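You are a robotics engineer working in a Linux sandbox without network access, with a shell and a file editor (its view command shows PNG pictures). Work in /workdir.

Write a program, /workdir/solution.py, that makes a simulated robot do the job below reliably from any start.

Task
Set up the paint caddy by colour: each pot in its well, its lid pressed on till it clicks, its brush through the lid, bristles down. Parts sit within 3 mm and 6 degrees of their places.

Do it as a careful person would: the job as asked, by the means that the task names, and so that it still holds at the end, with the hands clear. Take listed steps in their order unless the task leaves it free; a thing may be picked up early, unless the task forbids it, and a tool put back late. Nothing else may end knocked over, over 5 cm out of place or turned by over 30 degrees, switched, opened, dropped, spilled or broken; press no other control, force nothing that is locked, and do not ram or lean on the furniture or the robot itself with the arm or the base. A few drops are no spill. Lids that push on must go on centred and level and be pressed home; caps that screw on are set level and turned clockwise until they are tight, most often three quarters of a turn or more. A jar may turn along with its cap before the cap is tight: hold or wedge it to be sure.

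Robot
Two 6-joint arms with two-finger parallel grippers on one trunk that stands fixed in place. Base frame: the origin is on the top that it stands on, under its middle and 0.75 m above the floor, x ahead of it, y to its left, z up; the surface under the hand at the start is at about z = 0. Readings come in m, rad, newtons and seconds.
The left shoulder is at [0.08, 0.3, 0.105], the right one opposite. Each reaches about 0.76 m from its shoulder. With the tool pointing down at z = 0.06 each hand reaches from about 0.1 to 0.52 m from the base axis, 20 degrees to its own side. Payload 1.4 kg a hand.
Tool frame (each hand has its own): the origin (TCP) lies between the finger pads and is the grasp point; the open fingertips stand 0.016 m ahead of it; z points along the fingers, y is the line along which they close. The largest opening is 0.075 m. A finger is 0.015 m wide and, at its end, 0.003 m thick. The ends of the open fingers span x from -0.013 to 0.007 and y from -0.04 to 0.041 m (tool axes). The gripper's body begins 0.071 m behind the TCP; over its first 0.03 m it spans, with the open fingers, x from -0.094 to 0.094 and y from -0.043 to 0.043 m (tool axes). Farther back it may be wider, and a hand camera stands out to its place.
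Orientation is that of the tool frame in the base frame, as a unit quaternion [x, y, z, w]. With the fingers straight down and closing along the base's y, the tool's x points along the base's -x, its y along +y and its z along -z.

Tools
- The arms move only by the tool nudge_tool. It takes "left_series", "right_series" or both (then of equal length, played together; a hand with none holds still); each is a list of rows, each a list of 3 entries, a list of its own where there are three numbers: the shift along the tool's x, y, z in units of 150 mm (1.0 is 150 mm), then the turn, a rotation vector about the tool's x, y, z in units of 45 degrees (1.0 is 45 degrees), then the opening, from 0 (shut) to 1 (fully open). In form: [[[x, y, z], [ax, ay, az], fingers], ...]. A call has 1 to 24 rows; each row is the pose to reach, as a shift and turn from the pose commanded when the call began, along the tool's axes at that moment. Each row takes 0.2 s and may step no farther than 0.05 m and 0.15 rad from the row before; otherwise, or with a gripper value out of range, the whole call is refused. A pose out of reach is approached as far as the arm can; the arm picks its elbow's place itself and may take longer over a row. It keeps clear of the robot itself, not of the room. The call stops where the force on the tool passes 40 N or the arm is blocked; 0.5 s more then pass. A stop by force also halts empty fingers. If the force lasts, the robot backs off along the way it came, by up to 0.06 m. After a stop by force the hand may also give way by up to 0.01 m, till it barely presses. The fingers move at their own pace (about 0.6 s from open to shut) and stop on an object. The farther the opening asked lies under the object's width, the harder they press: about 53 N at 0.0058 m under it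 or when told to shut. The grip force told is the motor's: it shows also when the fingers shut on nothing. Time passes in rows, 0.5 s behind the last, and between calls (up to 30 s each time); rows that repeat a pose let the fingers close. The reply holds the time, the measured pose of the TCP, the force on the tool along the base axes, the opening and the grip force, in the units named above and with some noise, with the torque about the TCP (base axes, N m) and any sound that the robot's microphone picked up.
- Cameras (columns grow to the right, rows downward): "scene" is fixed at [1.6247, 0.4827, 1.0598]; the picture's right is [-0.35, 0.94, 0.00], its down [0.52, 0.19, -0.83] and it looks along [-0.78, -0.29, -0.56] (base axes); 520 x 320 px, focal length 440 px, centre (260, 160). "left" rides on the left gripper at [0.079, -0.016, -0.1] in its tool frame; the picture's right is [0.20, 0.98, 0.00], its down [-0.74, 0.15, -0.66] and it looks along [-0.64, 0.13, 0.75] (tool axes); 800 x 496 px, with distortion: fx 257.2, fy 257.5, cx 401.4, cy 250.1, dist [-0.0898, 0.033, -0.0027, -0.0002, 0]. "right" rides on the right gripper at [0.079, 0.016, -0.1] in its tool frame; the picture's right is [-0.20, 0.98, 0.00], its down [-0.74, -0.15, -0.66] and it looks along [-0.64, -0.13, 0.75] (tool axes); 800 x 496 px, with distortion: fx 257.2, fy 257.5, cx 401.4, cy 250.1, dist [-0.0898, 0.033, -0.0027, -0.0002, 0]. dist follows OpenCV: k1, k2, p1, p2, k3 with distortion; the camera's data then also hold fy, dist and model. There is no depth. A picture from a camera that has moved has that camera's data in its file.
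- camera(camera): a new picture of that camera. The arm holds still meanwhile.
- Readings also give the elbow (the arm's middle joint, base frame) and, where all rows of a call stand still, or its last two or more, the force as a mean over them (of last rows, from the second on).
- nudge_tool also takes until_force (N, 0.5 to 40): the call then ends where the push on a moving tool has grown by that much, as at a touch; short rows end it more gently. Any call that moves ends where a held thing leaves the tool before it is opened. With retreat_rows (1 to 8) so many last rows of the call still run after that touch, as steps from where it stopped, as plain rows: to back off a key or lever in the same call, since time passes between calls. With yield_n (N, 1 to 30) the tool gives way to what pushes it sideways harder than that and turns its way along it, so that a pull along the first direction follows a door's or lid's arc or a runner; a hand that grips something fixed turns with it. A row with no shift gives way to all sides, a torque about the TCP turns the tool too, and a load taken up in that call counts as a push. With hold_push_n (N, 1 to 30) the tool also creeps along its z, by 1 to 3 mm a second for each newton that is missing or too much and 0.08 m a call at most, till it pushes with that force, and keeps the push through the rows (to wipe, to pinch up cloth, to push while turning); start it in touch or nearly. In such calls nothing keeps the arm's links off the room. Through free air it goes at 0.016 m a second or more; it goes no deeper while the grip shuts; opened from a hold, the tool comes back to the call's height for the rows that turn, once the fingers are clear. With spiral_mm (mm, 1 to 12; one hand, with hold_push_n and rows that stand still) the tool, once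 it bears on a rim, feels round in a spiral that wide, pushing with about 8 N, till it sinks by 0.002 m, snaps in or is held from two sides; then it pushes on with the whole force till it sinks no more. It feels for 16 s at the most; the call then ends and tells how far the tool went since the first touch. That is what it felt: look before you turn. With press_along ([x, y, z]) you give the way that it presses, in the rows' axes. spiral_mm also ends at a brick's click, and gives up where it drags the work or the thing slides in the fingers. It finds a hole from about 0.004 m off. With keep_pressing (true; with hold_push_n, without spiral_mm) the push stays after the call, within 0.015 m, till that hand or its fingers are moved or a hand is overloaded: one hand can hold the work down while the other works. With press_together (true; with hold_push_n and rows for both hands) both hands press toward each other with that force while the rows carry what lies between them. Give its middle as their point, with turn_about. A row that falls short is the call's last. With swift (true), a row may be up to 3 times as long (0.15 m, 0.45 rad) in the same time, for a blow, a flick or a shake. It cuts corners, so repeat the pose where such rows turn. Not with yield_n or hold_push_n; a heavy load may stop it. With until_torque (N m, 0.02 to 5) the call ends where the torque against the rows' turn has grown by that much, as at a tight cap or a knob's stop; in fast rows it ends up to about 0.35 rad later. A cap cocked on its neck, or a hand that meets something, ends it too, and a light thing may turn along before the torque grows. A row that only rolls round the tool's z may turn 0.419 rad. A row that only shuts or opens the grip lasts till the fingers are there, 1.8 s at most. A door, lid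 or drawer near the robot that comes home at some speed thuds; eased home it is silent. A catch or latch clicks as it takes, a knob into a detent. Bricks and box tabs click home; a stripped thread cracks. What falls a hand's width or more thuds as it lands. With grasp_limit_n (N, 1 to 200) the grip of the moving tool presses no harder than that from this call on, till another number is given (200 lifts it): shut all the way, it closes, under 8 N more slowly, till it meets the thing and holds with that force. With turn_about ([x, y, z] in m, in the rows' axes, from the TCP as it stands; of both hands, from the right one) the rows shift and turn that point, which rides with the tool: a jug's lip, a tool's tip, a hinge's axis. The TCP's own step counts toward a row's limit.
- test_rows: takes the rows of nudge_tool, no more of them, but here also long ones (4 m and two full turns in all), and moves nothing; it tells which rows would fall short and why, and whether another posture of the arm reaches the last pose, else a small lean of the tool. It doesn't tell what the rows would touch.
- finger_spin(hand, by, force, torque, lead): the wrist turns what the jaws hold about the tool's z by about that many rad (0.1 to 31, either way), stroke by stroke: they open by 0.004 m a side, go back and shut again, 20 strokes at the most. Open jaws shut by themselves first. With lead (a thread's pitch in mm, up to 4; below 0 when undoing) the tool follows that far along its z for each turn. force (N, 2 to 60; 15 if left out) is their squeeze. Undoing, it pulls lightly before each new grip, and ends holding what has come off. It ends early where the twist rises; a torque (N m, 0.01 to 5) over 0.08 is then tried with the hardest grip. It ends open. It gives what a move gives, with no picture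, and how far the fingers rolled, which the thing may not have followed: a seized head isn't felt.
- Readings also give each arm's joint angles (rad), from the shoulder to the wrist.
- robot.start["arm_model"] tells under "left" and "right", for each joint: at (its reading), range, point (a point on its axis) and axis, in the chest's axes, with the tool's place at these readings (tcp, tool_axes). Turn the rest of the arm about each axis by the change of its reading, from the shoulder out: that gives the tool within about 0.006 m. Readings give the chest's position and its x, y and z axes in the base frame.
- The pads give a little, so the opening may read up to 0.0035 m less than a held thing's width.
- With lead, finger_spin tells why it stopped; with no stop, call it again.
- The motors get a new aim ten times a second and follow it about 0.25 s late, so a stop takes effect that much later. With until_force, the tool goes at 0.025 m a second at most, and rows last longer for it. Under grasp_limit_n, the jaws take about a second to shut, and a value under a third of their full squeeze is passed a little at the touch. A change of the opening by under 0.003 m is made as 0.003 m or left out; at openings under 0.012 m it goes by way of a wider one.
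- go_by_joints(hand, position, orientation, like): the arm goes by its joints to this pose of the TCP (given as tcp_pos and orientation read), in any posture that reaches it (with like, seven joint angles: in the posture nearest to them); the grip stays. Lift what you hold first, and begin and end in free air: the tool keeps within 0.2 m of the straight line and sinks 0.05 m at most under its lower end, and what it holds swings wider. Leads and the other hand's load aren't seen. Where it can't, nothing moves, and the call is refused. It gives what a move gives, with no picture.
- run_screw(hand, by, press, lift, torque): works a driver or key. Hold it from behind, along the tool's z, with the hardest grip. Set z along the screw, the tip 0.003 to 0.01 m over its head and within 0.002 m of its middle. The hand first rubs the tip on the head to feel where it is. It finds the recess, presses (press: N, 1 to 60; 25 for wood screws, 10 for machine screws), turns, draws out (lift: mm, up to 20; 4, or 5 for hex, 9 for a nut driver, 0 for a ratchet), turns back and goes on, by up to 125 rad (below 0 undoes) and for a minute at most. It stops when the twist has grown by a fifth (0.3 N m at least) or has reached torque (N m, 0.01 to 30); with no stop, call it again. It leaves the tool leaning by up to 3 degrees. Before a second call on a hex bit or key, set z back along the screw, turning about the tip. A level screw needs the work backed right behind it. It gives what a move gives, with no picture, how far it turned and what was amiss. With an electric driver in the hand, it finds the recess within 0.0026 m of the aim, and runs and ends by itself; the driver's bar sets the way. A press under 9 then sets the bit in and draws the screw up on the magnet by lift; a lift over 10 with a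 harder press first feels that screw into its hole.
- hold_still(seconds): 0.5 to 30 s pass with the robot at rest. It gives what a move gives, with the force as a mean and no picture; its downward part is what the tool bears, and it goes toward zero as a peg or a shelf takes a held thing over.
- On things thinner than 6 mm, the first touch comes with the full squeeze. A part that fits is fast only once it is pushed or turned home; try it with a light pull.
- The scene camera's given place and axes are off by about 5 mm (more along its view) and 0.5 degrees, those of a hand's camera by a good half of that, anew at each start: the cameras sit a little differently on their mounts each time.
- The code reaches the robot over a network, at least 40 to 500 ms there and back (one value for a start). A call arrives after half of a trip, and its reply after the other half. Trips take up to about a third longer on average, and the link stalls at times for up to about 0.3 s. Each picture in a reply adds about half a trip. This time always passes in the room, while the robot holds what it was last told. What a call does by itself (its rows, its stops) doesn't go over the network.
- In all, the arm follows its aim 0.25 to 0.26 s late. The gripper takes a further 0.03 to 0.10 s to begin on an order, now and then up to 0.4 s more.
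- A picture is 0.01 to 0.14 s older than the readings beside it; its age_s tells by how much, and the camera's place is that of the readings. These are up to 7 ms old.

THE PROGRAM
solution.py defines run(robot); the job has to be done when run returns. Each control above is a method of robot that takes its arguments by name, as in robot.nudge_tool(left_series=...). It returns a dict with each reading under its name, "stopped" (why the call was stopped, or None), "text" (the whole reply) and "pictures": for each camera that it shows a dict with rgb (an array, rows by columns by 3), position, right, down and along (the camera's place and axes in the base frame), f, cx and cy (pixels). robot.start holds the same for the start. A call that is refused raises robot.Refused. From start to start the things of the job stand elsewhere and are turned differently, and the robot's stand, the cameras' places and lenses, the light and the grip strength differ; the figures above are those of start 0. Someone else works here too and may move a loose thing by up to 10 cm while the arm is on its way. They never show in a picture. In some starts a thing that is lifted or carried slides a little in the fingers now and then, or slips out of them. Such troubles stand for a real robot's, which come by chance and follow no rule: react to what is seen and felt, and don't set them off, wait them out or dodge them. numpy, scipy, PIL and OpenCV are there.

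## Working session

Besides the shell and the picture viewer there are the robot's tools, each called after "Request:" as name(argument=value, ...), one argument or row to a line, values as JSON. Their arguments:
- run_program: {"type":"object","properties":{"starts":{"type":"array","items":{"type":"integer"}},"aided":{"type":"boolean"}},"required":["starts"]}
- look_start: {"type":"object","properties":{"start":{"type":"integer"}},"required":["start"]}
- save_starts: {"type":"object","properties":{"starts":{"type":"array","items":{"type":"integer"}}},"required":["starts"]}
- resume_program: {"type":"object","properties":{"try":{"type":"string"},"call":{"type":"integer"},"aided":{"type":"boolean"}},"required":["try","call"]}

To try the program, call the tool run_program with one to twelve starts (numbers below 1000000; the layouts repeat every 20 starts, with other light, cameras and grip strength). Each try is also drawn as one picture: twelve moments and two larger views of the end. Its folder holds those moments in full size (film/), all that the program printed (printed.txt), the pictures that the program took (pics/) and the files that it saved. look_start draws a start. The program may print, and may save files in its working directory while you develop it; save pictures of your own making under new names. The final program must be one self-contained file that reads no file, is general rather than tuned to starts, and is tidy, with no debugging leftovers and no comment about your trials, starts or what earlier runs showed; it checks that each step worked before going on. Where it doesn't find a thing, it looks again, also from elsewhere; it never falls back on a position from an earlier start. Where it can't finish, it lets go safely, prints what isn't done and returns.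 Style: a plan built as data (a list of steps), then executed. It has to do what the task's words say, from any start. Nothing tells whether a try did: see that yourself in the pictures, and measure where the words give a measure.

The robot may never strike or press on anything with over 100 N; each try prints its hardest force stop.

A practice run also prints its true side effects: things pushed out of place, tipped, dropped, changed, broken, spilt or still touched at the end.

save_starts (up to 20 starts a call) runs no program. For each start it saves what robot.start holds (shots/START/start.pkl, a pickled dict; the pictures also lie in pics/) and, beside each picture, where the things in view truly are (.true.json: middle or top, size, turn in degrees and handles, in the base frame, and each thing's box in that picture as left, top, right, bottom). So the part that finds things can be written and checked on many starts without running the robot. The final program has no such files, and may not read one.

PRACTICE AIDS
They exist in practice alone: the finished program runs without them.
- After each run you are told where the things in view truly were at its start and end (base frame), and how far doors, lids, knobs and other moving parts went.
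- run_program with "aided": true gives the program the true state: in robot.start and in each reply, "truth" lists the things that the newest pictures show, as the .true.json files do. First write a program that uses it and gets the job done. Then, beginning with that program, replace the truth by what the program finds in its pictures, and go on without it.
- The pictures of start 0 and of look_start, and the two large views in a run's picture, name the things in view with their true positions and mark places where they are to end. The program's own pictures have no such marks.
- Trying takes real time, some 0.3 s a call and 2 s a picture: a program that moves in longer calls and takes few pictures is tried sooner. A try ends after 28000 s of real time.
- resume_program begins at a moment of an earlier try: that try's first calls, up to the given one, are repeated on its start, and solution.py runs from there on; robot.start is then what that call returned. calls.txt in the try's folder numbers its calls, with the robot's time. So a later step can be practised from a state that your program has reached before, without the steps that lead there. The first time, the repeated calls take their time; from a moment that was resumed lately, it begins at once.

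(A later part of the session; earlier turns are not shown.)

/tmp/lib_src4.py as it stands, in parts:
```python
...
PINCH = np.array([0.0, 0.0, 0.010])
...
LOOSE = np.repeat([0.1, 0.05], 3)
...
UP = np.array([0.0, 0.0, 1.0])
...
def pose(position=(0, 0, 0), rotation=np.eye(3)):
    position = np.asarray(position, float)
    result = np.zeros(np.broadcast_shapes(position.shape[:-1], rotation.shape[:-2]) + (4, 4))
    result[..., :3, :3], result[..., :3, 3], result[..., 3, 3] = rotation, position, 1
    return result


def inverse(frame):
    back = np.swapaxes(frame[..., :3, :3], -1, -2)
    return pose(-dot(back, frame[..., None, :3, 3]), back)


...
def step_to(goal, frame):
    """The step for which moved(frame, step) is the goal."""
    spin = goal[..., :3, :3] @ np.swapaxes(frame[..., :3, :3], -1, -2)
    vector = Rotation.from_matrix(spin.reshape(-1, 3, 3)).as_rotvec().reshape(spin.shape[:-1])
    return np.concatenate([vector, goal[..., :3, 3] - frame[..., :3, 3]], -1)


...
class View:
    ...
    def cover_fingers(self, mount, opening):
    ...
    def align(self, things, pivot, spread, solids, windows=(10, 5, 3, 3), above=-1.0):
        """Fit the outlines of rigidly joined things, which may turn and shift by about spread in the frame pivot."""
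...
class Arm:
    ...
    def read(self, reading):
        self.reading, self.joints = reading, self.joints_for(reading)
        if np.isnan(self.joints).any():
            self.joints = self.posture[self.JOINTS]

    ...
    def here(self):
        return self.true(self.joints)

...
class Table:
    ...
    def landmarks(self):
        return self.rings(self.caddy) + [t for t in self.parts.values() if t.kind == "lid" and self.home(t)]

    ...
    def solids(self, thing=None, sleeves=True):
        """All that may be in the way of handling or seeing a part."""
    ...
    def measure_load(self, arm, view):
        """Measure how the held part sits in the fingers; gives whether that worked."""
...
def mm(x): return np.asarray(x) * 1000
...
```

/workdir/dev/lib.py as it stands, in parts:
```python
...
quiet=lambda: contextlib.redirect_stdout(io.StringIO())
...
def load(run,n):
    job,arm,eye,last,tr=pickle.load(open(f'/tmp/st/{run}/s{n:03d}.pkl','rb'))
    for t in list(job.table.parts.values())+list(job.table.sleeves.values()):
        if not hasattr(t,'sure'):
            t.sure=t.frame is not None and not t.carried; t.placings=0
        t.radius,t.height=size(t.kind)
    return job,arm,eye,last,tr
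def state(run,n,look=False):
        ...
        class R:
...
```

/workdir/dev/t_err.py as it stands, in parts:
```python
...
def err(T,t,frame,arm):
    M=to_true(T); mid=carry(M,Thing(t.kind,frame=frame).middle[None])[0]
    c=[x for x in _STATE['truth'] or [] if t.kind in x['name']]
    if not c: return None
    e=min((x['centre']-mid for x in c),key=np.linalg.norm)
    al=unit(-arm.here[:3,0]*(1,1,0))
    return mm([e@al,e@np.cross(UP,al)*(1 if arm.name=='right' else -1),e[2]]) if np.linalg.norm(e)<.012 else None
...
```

```bash
cd /workdir; export OMP_NUM_THREADS=1; (python3 dev/t_err.py brush held show 13_28 13_30 13_32 13_34 13_35) 2>&1 > /tmp/o1 & (python3 dev/t_err.py brush held show 13_36 13_37 13_39 12_5 12_9) > /tmp/o2 2>&1 ; wait; cat /tmp/o1 /tmp/o2; cat dev/t_held.py dev/t_held4.py
```

```text
13_28 52 held brush [ 0.3 -0.1  1.5] 0.00
13_28 55 held brush [-0.6  0.4  2.3] 0.00
13_28 58 held brush [-0.3  0.1  1.6] 0.00
13_28 61 held brush [-0.   0.2  1.9] 0.00
13_28 64 held brush [-0.9  0.8  3.2] 0.00
13_28 67 held brush [0.5 0.9 1.5] 0.00
13_30 53 held brush [0.1 1.4 1.2] 0.00
13_30 56 held brush [-3.2  1.6  3.7] 0.00
13_30 59 held brush [-0.7  0.   2.4] 0.00
13_30 63 held brush [-7.6  1.4  8. ] 0.00
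13_30 72 held brush [-1.8  1.7  3.8] 0.00
13_30 75 held brush [0.6 1.3 0.8] 0.00
13_32 53 held brush [-1.4  0.8  3. ] 0.00
13_32 56 held brush [-2.2  1.9  3.8] 0.00
13_32 59 held brush [-0.1  0.1  2.6] 0.00
13_32 62 held brush [-0.1  0.7  2.1] 0.00
13_32 65 held brush [-2.3  0.7  3.7] 0.00
13_32 68 held brush [0.5 1.5 1.7] 0.00
13_32 71 held brush [1.  0.9 0.5] 0.00
13_34 53 held brush [-1.8  1.1  2.4] 0.00
13_34 56 held brush [-3.5  1.5  4.3] 0.00
13_34 59 held brush [0.3 0.8 0.9] 0.00
13_34 62 held brush [-3.3  4.3  4. ] 0.00
13_34 65 held brush [-0.   1.2  1.7] 0.00
13_34 68 held brush [-1.   1.4  3.3] 0.00
13_34 71 held brush [-1.5  2.   3.2] 0.00
13_34 74 held brush [0.3 1.  0.4] 0.00
   held brush 27 true-mine [-1.1  1.1  2.6  0. ] sd [1.8 0.8 1.5 0. ] max 7.8
13_36 51 held brush [-1.8  0.9  2.5] 0.00
13_36 54 held brush [-3.4  1.4  5. ] 0.00
13_36 57 held brush [1.2 2.7 0.2] 0.00
13_36 60 held brush [-0.6  0.5  1.9] 0.00
13_36 63 held brush [-0.3  1.1  2.7] 0.00
13_36 66 held brush [-0.4  0.6  2.2] 0.00
13_36 67 held brush [-5.   1.6  7.8] 0.00
13_37 53 held brush [0.  0.9 1.5] 0.00
13_37 56 held brush [-2.1  0.9  3.7] 0.00
13_37 59 held brush [ 0.6 -0.6  1.1] 0.00
13_37 62 held brush [-0.5  0.5  1.9] 0.00
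13_37 65 held brush [-1.5  1.4  4. ] 0.00
13_37 68 held brush [1.7 0.6 0.5] 0.00
13_37 71 held brush [1.8 0.7 0.1] 0.00
13_39 54 held brush [-0.4  0.4  1.7] 0.00
13_39 57 held brush [-1.5  0.1  2.2] 0.00
13_39 60 held brush [-2.5  1.   3.8] 0.00
13_39 63 held brush [ 0.3 -0.5  0.7] 0.00
13_39 66 held brush [-0.3  0.4  2.1] 0.00
13_39 69 held brush [-0.6  0.6  2.8] 0.00
13_39 72 held brush [0.3 0.5 0.6] 0.00
12_5 54 held brush [-1.6  0.9  2.1] 0.00
12_5 57 held brush [-2.1 -0.   2.9] 0.00
12_5 60 held brush [-0.8  0.9  2. ] 0.00
12_5 63 held brush [-0.6  0.3  1.9] 0.00
12_5 66 held brush [-1.1  0.7  2.5] 0.00
12_5 69 held brush [-0.9  1.   1.7] 0.00
12_5 72 held brush [-0.4  0.7  2.3] 0.00
12_5 75 held brush [-1.9  0.9  3.4] 0.00
12_5 78 held brush [-0.2  0.5  2.5] 0.00
12_5 79 held brush [ 1.1  0.6 -0.7] 0.00
12_9 51 held brush [-0.9 -0.2  2.9] 0.00
12_9 54 held brush [-3.   1.2  3.5] 0.00
12_9 57 held brush [ 3.2  2.9 -0.1] 0.00
12_9 60 held brush [-0.7  0.5  2.6] 0.00
12_9 63 held brush [-0.6  1.4  3.8] 0.00
12_9 66 held brush [1.1 0.5 0.6] 0.00
12_9 67 held brush [ 4.3 -0.4 -4.1] 0.00
12_9 70 held brush [0.5 0.2 0.4] 0.00
12_9 71 held brush [ 6.  -0.9 -6. ] 0.00
   held brush 40 true-mine [-0.3  0.7  1.8  0. ] sd [1.9 0.7 2.2 0. ] max 6.1
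exec(open('/workdir/dev/t_err.py').read().split("if __name__")[0])
S=[]
for run in RUNS:
    prev=False
    for n in range(11,count(run)+1):
        job,arm,eye,last,tr=pickle.load(open(f'/tmp/st/{run}/s{n:03d}.pkl','rb'))
        h=bool(job.surveyed and arm.held and arm.held.kind=='brush')
        if h and not prev and job.table.on_caddy(arm.here[:3,3]): S.append((run,n))
        prev=h
pickle.dump(S,open('/tmp/held.pkl','wb')); print(len(S))
exec(open('/workdir/dev/t_err.py').read().split("if __name__")[0])
import re
S=pickle.load(open('/tmp/held.pkl','rb')); R={}; logs={}
P0=PINCHED['brush'].copy()
V=dict(loose=P0,pitch=[.015,.004,.015,.002,.001,.003],pitchz=[.015,.004,.015,.003,.001,.0007],z=[.015,.03,.015,.002,.001,.0007],all=[.004,.004,.004,.002,.001,.002])
for run,n in S:
    if not run.startswith(('13','12')): continue
    if run not in logs: logs[run]=pickle.load(open(glob.glob("/workdir/runs/%03d_start%s"%(int(run.split("_")[0]),run.split("_")[1]))[0]+'/log.pkl','rb'))[1]
    log=logs[run]; cams=[i for i,l in enumerate(log) if l[0]=='camera']
    job,arm,v=state(run,n); T=job.table; v.cover_fingers(arm.mount,arm.opening+.002)
    i0,i1=cams[n-1],cams[n]
    g=[i for i in range(i0+1,i1) if log[i][2].get(arm.name+'_finger_gap',0)>.02]
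    if not g: continue
    ih=arm.in_hand.copy(); t=arm.held; H={'prior':ih}
    for name,p in V.items():
        PINCHED['brush']=np.array(p); arm.in_hand=ih
        with quiet(): T.measure_load(arm,v)
        H[name]=arm.in_hand
    with quiet(): ok=T.anchor(arm,v)
    arm.note(log[g[0]-1][2]); mid=Thing('brush',frame=arm.here@ih).middle
    a,b=[min((x for x in log[k][2]['truth'] if 'brush' in x['name']),key=lambda x:distance(np.array(x['centre']),mid)) for k in (g[0]-1,i1)]
    if b['tilt'] or a['tilt']>2: continue
    fw=unit(-arm.here[:3,0]*(1,1,0)); A=np.array([fw,np.cross(UP,fw)*(1 if arm.name=='right' else -1)])[:,:2]
    true=(np.array(a['centre'])-b['centre'])[:2]/.075; M=to_true(T)
    for k,h in H.items():
        f=M@arm.here@h
        R.setdefault(k,[]).append(mm(np.r_[A@(true-f[:2,2]),A@(b['centre'][:2]-f[:2,3]),a['foot_top_z'][0]-f[2,3]]))
for k,a in R.items():
    a=np.array(a); m=np.median(a,0); print('%-7s'%k,len(a),'lean, foot: median',m,'sd',a.std(0),'mad',1.48*np.median(abs(a-m),0))
```

```bash
cd /workdir; for s in 34 36; do grep -E "hover .* brush|load .* brush|left .* brush" runs/013_start$s/printed.txt | cut -c1-220; echo; done; sed -n '/def measure_load/,$p' /tmp/src_013b/c2_table.py; grep -n "def look" -A16 /tmp/src_013b/d_job.py
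```

```text
[397 p53 644s] load yellow brush <70 s0.90 c0.67> swell 0.08 slip [-6.5  6.5  3.8  0.6  0.2  0.7]
[397 p53 644s] hover yellow brush [-4.7  6.2 97.9] ax[ 0.5 -0.7] TRUE mid [ 428. -157.  196.] tilt 1 mine-true [-1.3  3.1 -3. ]
[411 p53 660s] left 0.4 yellow brush 
[427 p56 685s] load orange brush <67 s0.88 c0.66> swell 0.16 slip [-8.7 19.   6.3  0.9 -0.4 -3.1]
[427 p56 685s] hover orange brush [ -6.5   0.8 101.5] ax[ 1.  -0.1] TRUE mid [427. -71. 199.] tilt 1 mine-true [-2.   2.6 -1.5]
[441 p56 700s] left 0.1 orange brush 
[457 p59 719s] load orange brush <68 s0.92 c0.64> swell 0.18 slip [-4.   5.   2.9  1.2  0.   0.9]
[457 p59 719s] hover orange brush [-0.6  0.9 97.1] ax[ 0.1 -0.5] TRUE mid [434. -73. 194.] tilt 0 mine-true [-4.3  4.1 -0.9]
[471 p59 734s] left -0.3 orange brush 
[487 p62 757s] load red brush <80 s1.00 c0.70> swell 0.20 slip [-5.7 32.3  5.   2.7 -0.1 -1.4]
[487 p62 757s] hover red brush [-9.3 -2.2 97.7] ax[1.7 0.8] TRUE mid [425.  16. 194.] tilt 0 mine-true [-1.7  2.2 -0.3]
[501 p62 772s] left -0.4 red brush 
[517 p65 791s] load red brush <77 s0.99 c0.68> swell 0.10 slip [ 1.1  5.6 -1.  -0.1  0.1 -1.7]
[517 p65 791s] hover red brush [ -1.8   1.3 100.3] ax[ 0.  -0.7] TRUE mid [433.  16. 197.] tilt 1 mine-true [-4.4  3.7 -0.7]
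[529 p65 804s] left 0.1 red brush 
[546 p68 827s] load purple brush <70 s0.92 c0.66> swell 0.10 slip [-4.5 13.3  2.6  0.3 -0.1 -0.5]
[546 p68 827s] hover purple brush [-3.8  4.6 96.1] ax[ 0.9 -0.4] TRUE mid [ 342. -157.  194.] tilt 0 mine-true [-2.   2.7 -2.2]
[558 p68 840s] left 0.3 purple brush 
[573 p71 862s] load blue brush <78 s1.00 c0.67> swell -0.03 slip [-7.2 23.9  4.1  0.6 -0.2 -1.8]
[573 p71 862s] hover blue brush [-4.2  3.9 90.8] ax[2.1 1.2] TRUE mid [343. -67. 187.] tilt 1 mine-true [-1.9  2.3  0.5]
[584 p71 874s] left -0.5 blue brush 
[600 p74 897s] load green brush <75 s0.99 c0.66> swell 0.05 slip [-5.3  7.5  3.8  0.8 -0.1  0.4]
[600 p74 897s] hover green brush [-7.5 -1.2 96. ] ax[ 1.8 -0.1] TRUE mid [341.  14. 192.] tilt 1 mine-true [-3.4  3.7  0.4]
[612 p74 910s] left -0.6 green brush 

[379 p51 640s] load yellow brush <72 s0.90 c0.69> swell 0.14 slip [-7.7  6.4  4.6  0.3  0.  -0.7]
[379 p51 640s] hover yellow brush [ -3.8   5.8 100.3] ax[ 0.5 -0.9] TRUE mid [ 428. -158.  198.] tilt 1 mine-true [-12.6  -4.1  -2.7]
[392 p51 654s] left 0.1 yellow brush 
[408 p54 679s] load orange brush <68 s0.89 c0.66> swell 0.22 slip [-3.4 24.9  2.1  0.8 -0.2 -3. ]
[408 p54 679s] hover orange brush [ -7.2   1.2 100.4] ax[ 1.2 -0.1] TRUE mid [427. -73. 198.] tilt 1 mine-true [-11.9  -4.8  -1.9]
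[420 p54 693s] left -0.4 orange brush 
[436 p57 716s] load red brush <69 s0.82 c0.72> swell 0.23 slip [-0.4 -7.8  0.4 -1.1  0.3 -1. ]
[436 p57 716s] hover red brush [  0.5  -0.7 100.3] ax[-0.7 -0.1] TRUE mid [433.  16. 197.] tilt 1 mine-true [-12.4  -4.9  -0.8]
[448 p57 729s] left 0.9 red brush 
[465 p60 753s] load purple brush <77 s0.97 c0.68> swell 0.15 slip [-1.4  8.8  0.9  0.1 -0.1  0.1]
[465 p60 753s] hover purple brush [-3.2  2.2 96.8] ax[ 0.3 -0. ] TRUE mid [ 342. -160.  194.] tilt 0 mine-true [-13.6  -3.2  -1.8]
[477 p60 766s] left -0.9 purple brush 
[493 p63 790s] load blue brush <80 s1.00 c0.69> swell 0.03 slip [-5.6 12.1  3.2 -0.1 -0.2 -2.7]
[493 p63 790s] hover blue brush [-3.1  0.1 92.9] ax[1.5 0.8] TRUE mid [346. -73. 189.] tilt 1 mine-true [-13.7  -4.3   0.3]
[505 p63 803s] left 0.5 blue brush 
[522 p66 828s] load green brush <71 s0.88 c0.70> swell 0.29 slip [  1.8 -34.7  -1.2   1.   -0.5   6.4]
[522 p66 828s] hover green brush [-1.9  0.3 89.7] ax[-0.5 -1. ] TRUE mid [340.  11. 193.] tilt 1 mine-true [-9.1  0.7 -6.8]
[528 p66 835s] left 44.3 green brush BLOCKED
[531 p67 838s] load green brush <75 s0.93 c0.70> swell 0.45 slip [  1.5 -30.4  -0.7   1.1  -0.3   4.5]
[531 p67 838s] hover green brush [ 3.6  3.5 89.2] ax[-0.7 -0.6] TRUE mid [342.  13. 197.] tilt 3 mine-true [ -5.9   2.3 -11.2]
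[541 p67 850s] left 39.6 green brush BLOCKED
[544 p68 853s] load green brush <68 s0.81 c0.72> swell 0.43 slip [ 0.3  6.5 -0.4 -0.   0.2 -1.8]
[544 p68 853s] hover green brush [-0.3 -0.7 99.8] ax[-0.  0.] TRUE mid [340.  11. 206.] tilt 4 mine-true [ -6.8   0.5 -10.2]
[558 p68 869s] left -0.8 green brush 

    def measure_load(self, arm, view):
        """Measure how the held part sits in the fingers; gives whether that worked."""
        thing, pinch = arm.held, arm.here @ pose(PINCH)
        thing.frame = arm.here @ arm.in_hand
        for again in (False, True):
            if again:
                slips = np.array([(0, a, 0, x, 0, z) for a in np.arange(-0.9, 0.91, 0.06)
                                  for x in np.arange(-12, 13, 3) / 1000 for z in np.arange(-12, 25, 3) / 1000])
                frames = pinch @ moved(np.eye(4), slips) @ inverse(pinch) @ thing.frame
                thing.frame = frames[view.votes(thing.kind, thing.colour, frames).argmax()]
            fit = view.align([thing], pose(pinch[:3, 3], thing.frame[:3, :3]), PINCHED[thing.kind], Solids([POLE]))
            dbg("load", thing, fit, "swell %.2f" % getattr(view, "swell", 0), "slip", mm(step_to(inverse(pinch) @ fit.motion @ thing.frame @ inverse(arm.in_hand) @ pose(PINCH), np.eye(4))))
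            if fit.good(0.7, 0.25):
                thing.frame = fit.motion @ thing.frame
                arm.in_hand = inverse(arm.here) @ thing.frame
                return True
        thing.frame = arm.here @ arm.in_hand
        return False
42:    def look(self, arm):
43-        """Take a picture, and correct the arm's idea of its pose by it."""
44-        view = arm.picture()
45-        view.cover_fingers(arm.mount, arm.opening + 0.002 * bool(arm.held))
46-        if arm.held:
47-            self.table.measure_load(arm, view)
48-        self.table.anchor(arm, view)
49-        dbg(later(view))
50-        return view
51-
52:    def lookout(self, arms, points, used=(), weights=1.0):
53-        """The arm and the posture that show the most of the points, unlike the postures used so far."""
54-        choices = []
55-        for arm in arms:
56-            joints = self.lookouts[arm]
57-            near = distance(arm.true(joints)[:, None, :3, 3], points)
58-            worth = (arm.sees(joints, points) * (1 - near) * weights).sum(1)
59-            for old in used:
60-                worth *= np.minimum(distance(joints, old) / 1.2, 1)
61-            choices.append((worth.max(), arm, joints[worth.argmax()]))
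62-        return max(choices, key=lambda choice: choice[0])[1:]
63-
64-    def sweep(self, arms, around, spread, count):
65-        """So many arms and postures from which the table is seen, first around a place and then ever farther."""
66-        points, used = spots(0.03, MAT).reshape(-1, 3), []
67-        weights = np.exp(-distance(points[:, :2], around[:2]) / spread) * (self.table.solids().distance(points) > 0)
68-        for _ in range(count):
```

```bash
cd /workdir; export OMP_NUM_THREADS=1; cat > dev/t_held5.py <<'EOF'
exec(open('/workdir/dev/t_err.py').read().split("if __name__")[0])
S=pickle.load(open('/tmp/held.pkl','rb')); R={}
for run,n in S:
    if not run.startswith(('13','12')) or hash(n)%2!=int(sys.argv[1]): continue
    job,arm,v=state(run,n); T=job.table; t=arm.held
    e0=err(T,t,arm.here@arm.in_hand,arm)
    job,arm,v=state(run,n,'only'); T=job.table; t=arm.held
    e1=err(T,t,arm.here@arm.in_hand,arm); ih=arm.in_hand
    with quiet(): T.measure_load(arm,v)
    e2=err(T,t,arm.here@arm.in_hand,arm)
    fit=v.align(T.landmarks(),T.caddy,LOOSE/5,T.solids())
    if e0 is None or e1 is None or e2 is None: continue
    print(run,n,e0,e1,e2,fit,'sw %.2f'%v.swell, 'slip',mm(step_to(inverse(pose(PINCH))@arm.in_hand@inverse(ih)@pose(PINCH),np.eye(4))))
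    R.setdefault('blind',[]).append(e0);R.setdefault('anch',[]).append(e1);R.setdefault('meas',[]).append(e2)
for k,a in R.items():
    a=np.array(a); m=np.median(a,0); print('%-7s'%k,len(a),'median',m,'sd',a.std(0),'mad',1.48*np.median(abs(a-m),0))
EOF
python3 dev/t_held5.py 0 > /tmp/o1 2>&1 & python3 dev/t_held5.py 1 > /tmp/o2 2>&1; wait; cat /tmp/o1 /tmp/o2
```

```text
13_28 52 [0.  1.3 1.9] [0.1 0.3 1.4] [ 0.3 -0.1  1.5] <144 s0.92 c0.19> sw -0.01 slip [-2.7  0.2  1.6  0.2  0.2  0. ]
13_28 58 [0.9 2.8 3. ] [-0.1 -0.4  2.7] [-0.3  0.1  1.6] <179 s0.98 c0.23> sw -0.00 slip [-2.   0.1  1.7 -0.9  0.4 -0.7]
13_28 64 [-0.4  1.3  3.3] [-0.9  0.8  3.7] [-0.9  0.8  3.2] <248 s0.97 c0.32> sw -0.06 slip [-2.  -0.3  1.4 -0.3 -0.  -0.4]
13_30 56 [-4.3  3.8  2.9] [-4.   0.9  2.5] [-3.2  1.6  3.7] <72 s0.99 c0.09> sw -0.05 slip [-3.3  0.6  2.7  1.4 -0.9  0.4]
13_30 72 [-2.1  3.   4.1] [-1.7  0.4  5.3] [-1.8  1.7  3.8] <294 s0.97 c0.38> sw -0.08 slip [ 5.7 -0.3 -3.7 -0.8 -0.9 -1.2]
13_32 56 [-2.6  3.2  4. ] [-2.7  1.2  3.3] [-2.2  1.9  3.8] <88 s1.00 c0.11> sw -0.10 slip [-0.6  0.3  0.4  0.7 -0.7  0.1]
13_32 62 [-0.7  1.3  1.7] [-0.3  0.4  1.7] [-0.1  0.7  2.1] <350 s0.94 c0.46> sw -0.28 slip [ 0.5  0.7 -0.3  0.4 -0.3  0.2]
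13_32 68 [0.4 2.1 0.4] [0.2 1.1 0.3] [0.5 1.5 1.7] <227 s0.89 c0.32> sw -0.22 slip [-0.6  0.3  0.4  1.  -0.4  1. ]
13_34 56 [-3.8  3.5  3.5] [-4.1  1.4  3.2] [-3.5  1.5  4.3] <101 s0.97 c0.13> sw -0.08 slip [-5.6  0.5  3.9  1.1 -0.5  0.5]
13_34 62 [-4.6  4.2 -0.4] [-4.6  4.2 -0.4] [-3.3  4.3  4. ] <22 s1.00 c0.03> sw -0.00 slip [-1.3  1.5  1.   3.7 -0.1  2.5]
13_34 68 [-2.   3.3  2.5] [-1.4  1.5  2.5] [-1.   1.4  3.3] <373 s0.95 c0.49> sw -0.16 slip [-2.8  0.6  1.6  0.7 -0.1  0.5]
13_34 74 [-0.3  1.8 -1.1] [-0.1  1.2 -0.9] [0.3 1.  0.4] <187 s0.97 c0.24> sw -0.05 slip [-3.9  0.5  2.7  1.  -0.   0.8]
13_36 54 [-4.   3.3  4.1] [-4.2  1.1  3.7] [-3.4  1.4  5. ] <132 s0.99 c0.17> sw -0.04 slip [-1.9  0.8  1.1  1.3 -0.5  0.7]
13_36 60 [-1.   2.2  1.7] [-1.   0.5  1.4] [-0.6  0.5  1.9] <371 s0.96 c0.48> sw -0.04 slip [-0.3  0.7  0.2  0.5 -0.   0.3]
13_36 66 [-0.2  1.   0.9] [-0.6  0.6  2.1] [-0.4  0.6  2.2] <178 s0.96 c0.23> sw -0.05 slip [-2.5  0.3  1.7  0.2 -0.2  0. ]
13_37 56 [-2.1  2.4  2.5] [-2.8  0.6  2.4] [-2.1  0.9  3.7] <105 s0.99 c0.13> sw -0.16 slip [-4.7  0.5  3.3  1.2 -0.6  0.6]
13_37 62 [-0.7  1.4  1.7] [-0.8  0.4  1.5] [-0.5  0.5  1.9] <359 s0.95 c0.47> sw -0.12 slip [ 1.4  0.6 -0.8  0.4 -0.1  0.2]
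13_37 68 [1.3 1.  0.3] [1.6 0.6 0.1] [1.7 0.6 0.5] <197 s0.93 c0.26> sw 0.04 slip [-2.5  0.1  1.7  0.3 -0.1  0.2]
13_39 54 [-0.5  1.6  3.6] [-0.2  0.3  3. ] [-0.4  0.4  1.7] <169 s0.97 c0.22> sw -0.02 slip [-1.2 -0.1  0.7 -0.8 -0.1 -1. ]
13_39 60 [-3.   2.6  1.9] [-3.4  0.9  2. ] [-2.5  1.   3.8] <100 s0.99 c0.13> sw -0.13 slip [-3.1  0.9  2.2  1.8 -0.3  1. ]
13_39 66 [-1.1  1.5  1.4] [-0.6  0.5  1.3] [-0.3  0.4  2.1] <372 s0.96 c0.48> sw -0.01 slip [-3.1  0.5  1.8  0.6 -0.1  0.5]
13_39 72 [-0.2  0.6 -0.1] [ 0.   0.6 -0. ] [0.3 0.5 0.6] <183 s0.95 c0.24> sw 0.03 slip [-3.2  0.4  2.2  0.6 -0.1  0.3]
12_5 54 [-3.2  0.2  2. ] [-2.1  0.3  0.8] [-1.6  0.9  2.1] <106 s0.94 c0.14> sw 0.29 slip [ 2.5  0.9 -1.8  1.1 -0.5  0.9]
12_5 60 [-1.4  1.2  1.3] [-1.3  0.5  0.3] [-0.8  0.9  2. ] <101 s0.98 c0.13> sw -0.00 slip [ 5.5  1.2 -3.9  1.3 -0.1  1.1]
12_5 66 [-2.9 -1.1  1.3] [-1.8  0.1  0.3] [-1.1  0.7  2.5] <55 s0.96 c0.07> sw 0.23 slip [-0.1  1.1  0.1  1.8 -0.6  1.5]
12_5 72 [-1.2  0.7  1.6] [-0.8  0.3  1.4] [-0.4  0.7  2.3] <341 s0.98 c0.43> sw 0.04 slip [ 2.1  0.9 -1.2  0.8 -0.3  0.6]
12_5 78 [-1.8 -1.   0.2] [-1.  -0.2  0.2] [-0.2  0.5  2.5] <226 s0.98 c0.29> sw 0.01 slip [ 3.9  1.1 -2.2  1.8 -0.4  1.6]
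12_9 54 [-3.5  3.5  2.1] [-3.9  1.   1.8] [-3.   1.2  3.5] <101 s0.99 c0.13> sw -0.13 slip [-4.1  0.8  2.8  1.7 -0.4  0.9]
12_9 60 [-1.2  1.7  1.6] [-1.1  0.7  1.6] [-0.7  0.5  2.6] <345 s0.94 c0.46> sw -0.08 slip [-5.1  0.6  2.9  0.8 -0.   0.7]
12_9 66 [-0.1  0.3 -0. ] [ 0.6  0.6 -0.6] [1.1 0.5 0.6] <182 s0.93 c0.24> sw 0.04 slip [-3.8  0.4  2.6  1.  -0.1  0.7]
12_9 70 [-0.5  1.1 -0. ] [-0.1  0.3 -1.5] [0.5 0.2 0.4] <159 s0.89 c0.22> sw 0.11 slip [-2.2  0.9  1.5  1.6 -0.1  1.2]
12_13 62 [-1.3  1.5  2.5] [-1.1 -0.4  2.1] [-1.   0.4  1.6] <119 s0.98 c0.15> sw 0.09 slip [ 8.4  0.7 -4.8 -0.1 -0.3 -0.4]
12_13 68 [-0.8  0.8  1.5] [-0.6  0.   1.1] [-0.4  0.2  1.1] <330 s0.97 c0.42> sw 0.03 slip [-4.   0.3  2.2  0.2 -0.4 -0.1]
12_13 74 [-0.5  1.3  0.5] [-0.6 -0.1  0.1] [-0.3  0.4  0.6] <259 s0.92 c0.35> sw -0.05 slip [ 3.2  0.7 -1.9  0.5 -0.3  0.3]
12_18 56 [ 1.1  1.7 -1.3] [ 1.1  1.7 -1.3] [ 1.2  1.4 -0.4] <35 s0.95 c0.05> sw 0.01 slip [ 4.8  0.4 -3.3  0.6 -0.   0.7]
12_18 62 [2.  1.7 0. ] [ 2.2  0.  -0.6] [ 2.1  0.2 -1. ] <123 s0.97 c0.16> sw 0.08 slip [ 0.5  0.2 -0.3 -0.3  0.2 -0.3]
12_18 68 [ 0.9  0.8 -0.6] [ 1.1  0.7 -0. ] [1.4 0.9 1.3] <277 s0.97 c0.36> sw 0.05 slip [ 1.8  0.5 -1.   0.8  0.3  1. ]
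12_18 74 [ 1.1 -0.3 -0.8] [ 1.4 -0.4 -0.8] [ 1.3 -0.3 -0.4] <345 s0.98 c0.44> sw -0.04 slip [ 1.  -0.1 -0.6  0.1  0.1  0.5]
blind   38 median [-0.9  1.5  1.6] sd [1.6 1.2 1.5] mad [1.5 1.  1.9]
anch    38 median [-0.8  0.5  1.4] sd [1.7 0.8 1.6] mad [1.3 0.5 1.7]
meas    38 median [-0.4  0.7  2. ] sd [1.4 0.8 1.4] mad [1.1 0.4 1.8]
13_28 55 [-0.9  2.   1.5] [-1.1  0.5  1.6] [-0.6  0.4  2.3] <94 s0.98 c0.12> sw -0.18 slip [-3.   0.5  2.1  0.8 -0.   0.3]
13_28 61 [-0.   1.1  1.6] [-0.3  0.5  1.4] [-0.   0.2  1.9] <342 s0.94 c0.45> sw -0.02 slip [-2.9  0.5  1.6  0.5  0.1  0.3]
13_28 67 [ 0.2 -0.1  0.8] [0.2 1.1 0.7] [0.5 0.9 1.5] <167 s0.94 c0.22> sw 0.11 slip [-3.6  0.3  2.6  0.7  0.   0.5]
13_30 53 [-0.1  3.   3.1] [-0.   0.8  2.1] [0.1 1.4 1.2] <175 s0.96 c0.23> sw -0.10 slip [-1.8 -0.2  1.2 -0.4 -0.7 -0.8]
13_30 59 [0.4 2.3 2.8] [-0.7  0.1  2.3] [-0.7  0.   2.4] <126 s0.88 c0.18> sw 0.05 slip [ 0.7  0.4 -0.5  0.1 -0.   0.1]
13_30 63 [-10.1   3.8  -2.3] [-10.6   1.4  -2.2] [-7.6  1.4  8. ] <108 s0.96 c0.14> sw -0.09 slip [ 9.9  3.2 -8.2  8.8  0.8  5.9]
13_30 75 [-0.7  0.8  0.4] [ 0.   0.7 -0.2] [0.6 1.3 0.8] <119 s0.98 c0.15> sw -0.15 slip [-2.1  0.4  1.8  1.  -0.7  0.4]
13_32 53 [-1.4  2.4  4.1] [-1.4  0.7  3.3] [-1.4  0.8  3. ] <166 s0.99 c0.21> sw -0.18 slip [ 1.  -0.1 -0.6 -0.2  0.  -0.2]
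13_32 59 [1.9 2.6 3.9] [-0.1  0.1  2.7] [-0.1  0.1  2.6] <161 s0.92 c0.22> sw -0.00 slip [ 1.2  0.4 -0.8 -0.1  0.1 -0. ]
13_32 65 [-2.7  1.6  1.5] [-2.8  0.4  2.1] [-2.3  0.7  3.7] <260 s0.95 c0.34> sw -0.25 slip [-5.   0.5  3.4  1.3 -0.6  1. ]
13_32 71 [ 0.1 -0.3  0.6] [ 0.8  0.4 -0.2] [1.  0.9 0.5] <116 s0.98 c0.15> sw -0.09 slip [ 0.9  0.3 -0.8  0.6 -0.4  0.5]
13_34 53 [-2.2  3.6  2.1] [-2.1  1.7  1.1] [-1.8  1.1  2.4] <149 s0.82 c0.23> sw -0.10 slip [-4.9  0.5  2.8  0.9  0.3  0.9]
13_34 59 [ 0.   1.1 -0.5] [-0.2  1.  -0.7] [0.3 0.8 0.9] <94 s0.97 c0.12> sw -0.19 slip [-3.2  0.5  2.3  1.4  0.1  1. ]
13_34 65 [-0.2  1.   2. ] [-0.2  1.   2. ] [-0.   1.2  1.7] <23 s1.00 c0.03> sw -0.00 slip [-0.2  0.1  0.1 -0.1 -0.2 -0.4]
13_34 71 [-2.5  3.8  0.9] [-2.1  2.   1.6] [-1.5  2.   3.2] <300 s0.97 c0.38> sw -0.06 slip [-3.2  0.8  1.7  1.3 -0.2  1.2]
13_36 51 [-2.4  3.1  3.1] [-2.1  1.3  2.1] [-1.8  0.9  2.5] <166 s0.95 c0.22> sw -0.01 slip [-5.5  0.3  3.2  0.4  0.1  0.3]
13_36 57 [1.4 3.  2.2] [1.4 3.  2.2] [1.2 2.7 0.2] <25 s1.00 c0.03> sw -0.00 slip [-1.9 -0.3  1.6 -1.4  0.2 -1.4]
13_36 63 [-0.4  2.6  2.2] [-0.4  1.   2.9] [-0.3  1.1  2.7] <285 s0.96 c0.37> sw -0.02 slip [-3.1 -0.   1.7  0.  -0.3 -0.2]
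13_37 53 [-0.1  2.9  2.3] [-0.   1.2  1.4] [0.  0.9 1.5] <173 s0.95 c0.23> sw -0.04 slip [ 1.3  0.2 -0.8  0.1  0.4  0.1]
13_37 59 [2.  1.6 2.8] [ 1.1 -0.8  2.8] [ 0.6 -0.6  1.1] <172 s0.94 c0.23> sw -0.02 slip [-1.4 -0.1  1.1 -1.4  0.1 -1. ]
13_37 65 [-1.6  3.   2.2] [-2.   1.2  2.6] [-1.5  1.4  4. ] <304 s0.97 c0.39> sw -0.11 slip [-3.3  0.5  1.8  1.1 -0.4  1. ]
13_37 71 [ 1.8  1.1 -0.4] [ 1.7  0.7 -0.1] [1.8 0.7 0.1] <205 s0.92 c0.28> sw 0.03 slip [-3.4 -0.   2.3  0.1 -0.2  0.1]
13_39 57 [-1.2  1.   1.5] [-1.8  0.3  1.6] [-1.5  0.1  2.2] <126 s0.99 c0.16> sw -0.22 slip [ 5.3  0.6 -3.7  0.6  0.5  0.3]
13_39 63 [1.3 2.1 2.7] [ 0.5 -0.8  2. ] [ 0.3 -0.5  0.7] <150 s0.87 c0.22> sw 0.05 slip [-1.2  0.1  1.1 -1.   0.2 -0.9]
13_39 69 [-1.1  1.2  1.6] [-0.9  0.5  1.9] [-0.6  0.6  2.8] <297 s0.98 c0.38> sw -0.01 slip [-1.3  0.4  0.7  0.7 -0.2  0.6]
12_5 57 [-2.9  1.2  2.7] [-2.5 -0.4  2. ] [-2.1 -0.   2.9] <136 s0.95 c0.18> sw 0.09 slip [ 0.1  0.8 -0.   0.7 -0.3  0.6]
12_5 63 [-1.1  0.6  1.1] [-0.9  0.1  0.9] [-0.6  0.3  1.9] <96 s0.91 c0.13> sw -0.07 slip [ 3.   0.9 -2.1  0.9 -0.   0.7]
12_5 69 [-2.   1.6  0.7] [-1.3  0.8  0.2] [-0.9  1.   1.7] <45 s1.00 c0.06> sw 0.24 slip [ 1.7  0.8 -1.2  1.2 -0.   1. ]
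12_5 75 [-3.   1.2  2.1] [-2.6  0.3  1.8] [-1.9  0.9  3.4] <294 s0.97 c0.38> sw -0.00 slip [ 2.3  1.  -1.3  1.3 -0.5  1.1]
12_9 51 [-1.3  2.6  2.9] [-1.1 -0.1  2.5] [-0.9 -0.2  2.9] <154 s0.97 c0.20> sw -0.19 slip [-2.1  0.5  1.2  0.4 -0.   0.2]
12_9 57 [3.4 3.4 2.1] [3.4 3.4 2.1] [ 3.2  2.9 -0.1] <27 s1.00 c0.03> sw -0.00 slip [-3.6 -0.4  3.1 -1.6  0.2 -1.5]
12_9 63 [-1.6  2.7  2.1] [-1.1  1.3  2.6] [-0.6  1.4  3.8] <301 s0.97 c0.39> sw -0.09 slip [-5.4  0.4  3.   1.1 -0.4  0.9]
12_13 59 [-1.6  1.3  2.3] [-1.3 -0.1  1.5] [-1.   0.2  2.1] <146 s0.97 c0.19> sw 0.04 slip [ 0.7  0.7 -0.4  0.6 -0.3  0.4]
12_13 65 [-1.   1.   0.8] [-1.   1.   0.8] [-0.6  1.7  1.3] <29 s1.00 c0.04> sw 0.01 slip [ 4.1  0.7 -3.   0.6 -0.5  0.2]
12_13 71 [-1.5  1.6  1.7] [-1.2  0.1  1.8] [-1.   1.   1.6] <276 s0.91 c0.38> sw -0.03 slip [ 5.7  0.5 -3.1  0.1 -0.5 -0.3]
12_13 77 [-0.9 -0.9  0.8] [-0.2 -0.1  0.6] [-0.1  0.5  0.5] <203 s0.98 c0.26> sw -0.00 slip [ 4.4  0.5 -2.6  0.  -0.4 -0.1]
12_18 59 [1.4 2.6 0.5] [1.4 0.4 0.6] [1.3 0.8 0.7] <152 s0.94 c0.20> sw 0.05 slip [-2.2  0.2  1.2 -0.   0.3  0.1]
12_18 65 [ 3.   1.5 -2. ] [ 3.3  0.8 -1.1] [ 3.3  0.9 -0.6] <145 s0.97 c0.19> sw -0.08 slip [-1.6  0.5  0.9  0.2  0.   0.4]
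12_18 71 [ 0.2  1.4 -0.4] [0.3 0.2 0.1] [0.7 0.3 1.1] <282 s0.96 c0.37> sw 0.01 slip [ 3.8  0.6 -2.2  0.8  0.4  0.8]
blind   39 median [-0.9  1.6  1.7] sd [2.2 1.1 1.4] mad [1.5 1.1 1.4]
anch    39 median [-0.7  0.7  1.6] sd [2.1 0.8 1.2] mad [1.1 0.7 1.1]
meas    39 median [-0.6  0.9  1.9] sd [1.7 0.7 1.5] mad [1.3 0.7 1.3]
```

```bash
cd /workdir; export OMP_NUM_THREADS=1; cat > dev/t_slide.py <<'EOF'
exec(open('/workdir/dev/t_err.py').read().split("if __name__")[0])
S=pickle.load(open('/tmp/held.pkl','rb')); R={}
for a in sys.argv[2:]: exec(a)
for run,n in S[int(sys.argv[1])::6]:
    if not run.startswith(('13','12')): continue
    job,arm,v=state(run,n); T=job.table; t=arm.held; v.cover_fingers(arm.mount,arm.opening+.002); ih=arm.in_hand
    with quiet(): T.measure_load(arm,v)
    ref=arm.here@arm.in_hand; out=[]
    for d in (-15,-8,-4,4,8,15):
        arm.in_hand=ih@pose(UP*d/1000)
        with quiet(): ok=T.measure_load(arm,v)
        e=mm((arm.here@arm.in_hand)[:3,3]-ref[:3,3]); out.append('%s%.1f/%.1f'%('' if ok else 'X',np.hypot(*e[:2]),e[2]))
    print(run,n,out)
EOF
python3 dev/t_slide.py 0 > /tmp/o1 2>&1 & python3 dev/t_slide.py 3 > /tmp/o2 2>&1; wait; cat /tmp/o1 /tmp/o2
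```

```text
13_28 52 ['3.5/-3.9', '1.9/-2.2', '0.9/-1.1', '0.8/1.0', '1.6/2.1', '3.0/3.8']
13_30 53 ['3.1/-3.1', '1.6/-1.7', '0.8/-0.8', '0.8/0.7', '1.6/1.5', '2.7/2.9']
13_32 53 ['3.4/-3.7', '1.8/-1.9', '0.9/-1.0', '0.8/0.9', '1.7/1.8', '3.1/3.4']
13_32 71 ['2.9/-2.5', '1.5/-1.3', '0.7/-0.6', '0.7/0.6', '1.4/1.2', '1.4/8.7']
13_34 68 ['3.3/-3.7', '1.8/-1.9', '0.9/-1.0', '0.8/0.9', '1.7/1.8', '3.0/3.3']
13_36 60 ['3.3/-3.4', '1.7/-1.8', '0.8/-0.9', '0.8/0.9', '1.7/1.8', '3.0/3.3']
13_37 62 ['3.3/-3.6', '1.7/-1.9', '0.9/-0.9', '0.8/0.9', '1.7/1.8', '3.1/3.4']
13_39 60 ['3.2/-3.1', '1.6/-1.6', '0.8/-0.8', '0.8/0.8', '1.6/1.6', '1.9/6.9']
12_5 57 ['2.3/-7.8', '1.7/-1.9', '0.8/-0.9', '0.8/0.9', '1.6/1.8', '2.8/3.9']
12_5 75 ['3.4/-3.6', '1.8/-1.9', '0.9/-0.9', '0.9/0.9', '1.7/1.8', '2.4/6.1']
12_9 63 ['3.3/-3.7', '1.7/-2.0', '0.9/-1.0', '0.9/1.0', '1.7/1.9', '2.9/4.0']
12_13 68 ['3.5/-3.9', '1.8/-2.1', '0.9/-1.0', '0.9/1.0', '1.7/1.9', '3.1/3.5']
12_18 62 ['3.4/-3.8', '1.7/-2.0', '0.9/-1.0', '0.9/1.0', '1.7/2.0', '3.2/3.6']
13_28 61 ['3.4/-3.8', '1.8/-2.0', '0.9/-1.0', '0.9/1.0', '1.7/1.9', '3.2/3.5']
13_30 63 ['3.0/-2.8', '1.6/-1.5', '0.8/-0.7', '0.2/3.7', '0.5/8.8', '0.7/15.7']
13_32 62 ['3.4/-3.8', '1.8/-2.0', '0.9/-1.0', '0.9/0.9', '1.7/1.9', '3.2/3.5']
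13_34 59 ['3.1/-2.9', '1.6/-1.5', '0.8/-0.8', '0.8/0.7', '1.5/1.5', '1.2/9.5']
13_36 51 ['3.3/-3.5', '1.7/-1.8', '0.9/-1.0', '0.8/0.8', '1.7/1.8', '2.9/3.4']
13_37 53 ['3.3/-3.5', '1.7/-1.9', '0.9/-0.9', '0.9/0.9', '1.7/1.9', '3.2/3.4']
13_37 71 ['3.0/-3.0', '1.6/-1.6', '0.8/-0.8', '0.8/0.8', '1.5/1.5', '2.7/2.9']
13_39 69 ['3.3/-3.8', '1.7/-2.0', '0.9/-1.0', '0.8/0.9', '1.7/1.9', '1.9/7.8']
12_5 66 ['3.1/-3.0', '1.6/-1.5', '0.8/-0.7', '0.7/0.7', '1.5/1.5', '1.9/6.3']
12_9 54 ['3.2/-3.1', '1.7/-1.6', '0.9/-0.8', '0.8/0.8', '1.6/1.6', '1.9/6.8']
12_13 59 ['3.4/-3.8', '1.8/-2.0', '0.9/-1.0', '0.9/1.0', '1.7/2.0', '3.1/3.6']
12_13 77 ['3.3/-3.7', '1.7/-1.9', '0.9/-0.9', '0.8/0.9', '1.7/1.9', '3.1/3.5']
12_18 71 ['3.4/-4.0', '1.8/-2.1', '0.9/-1.0', '0.9/1.1', '1.7/2.1', '3.2/3.9']
```

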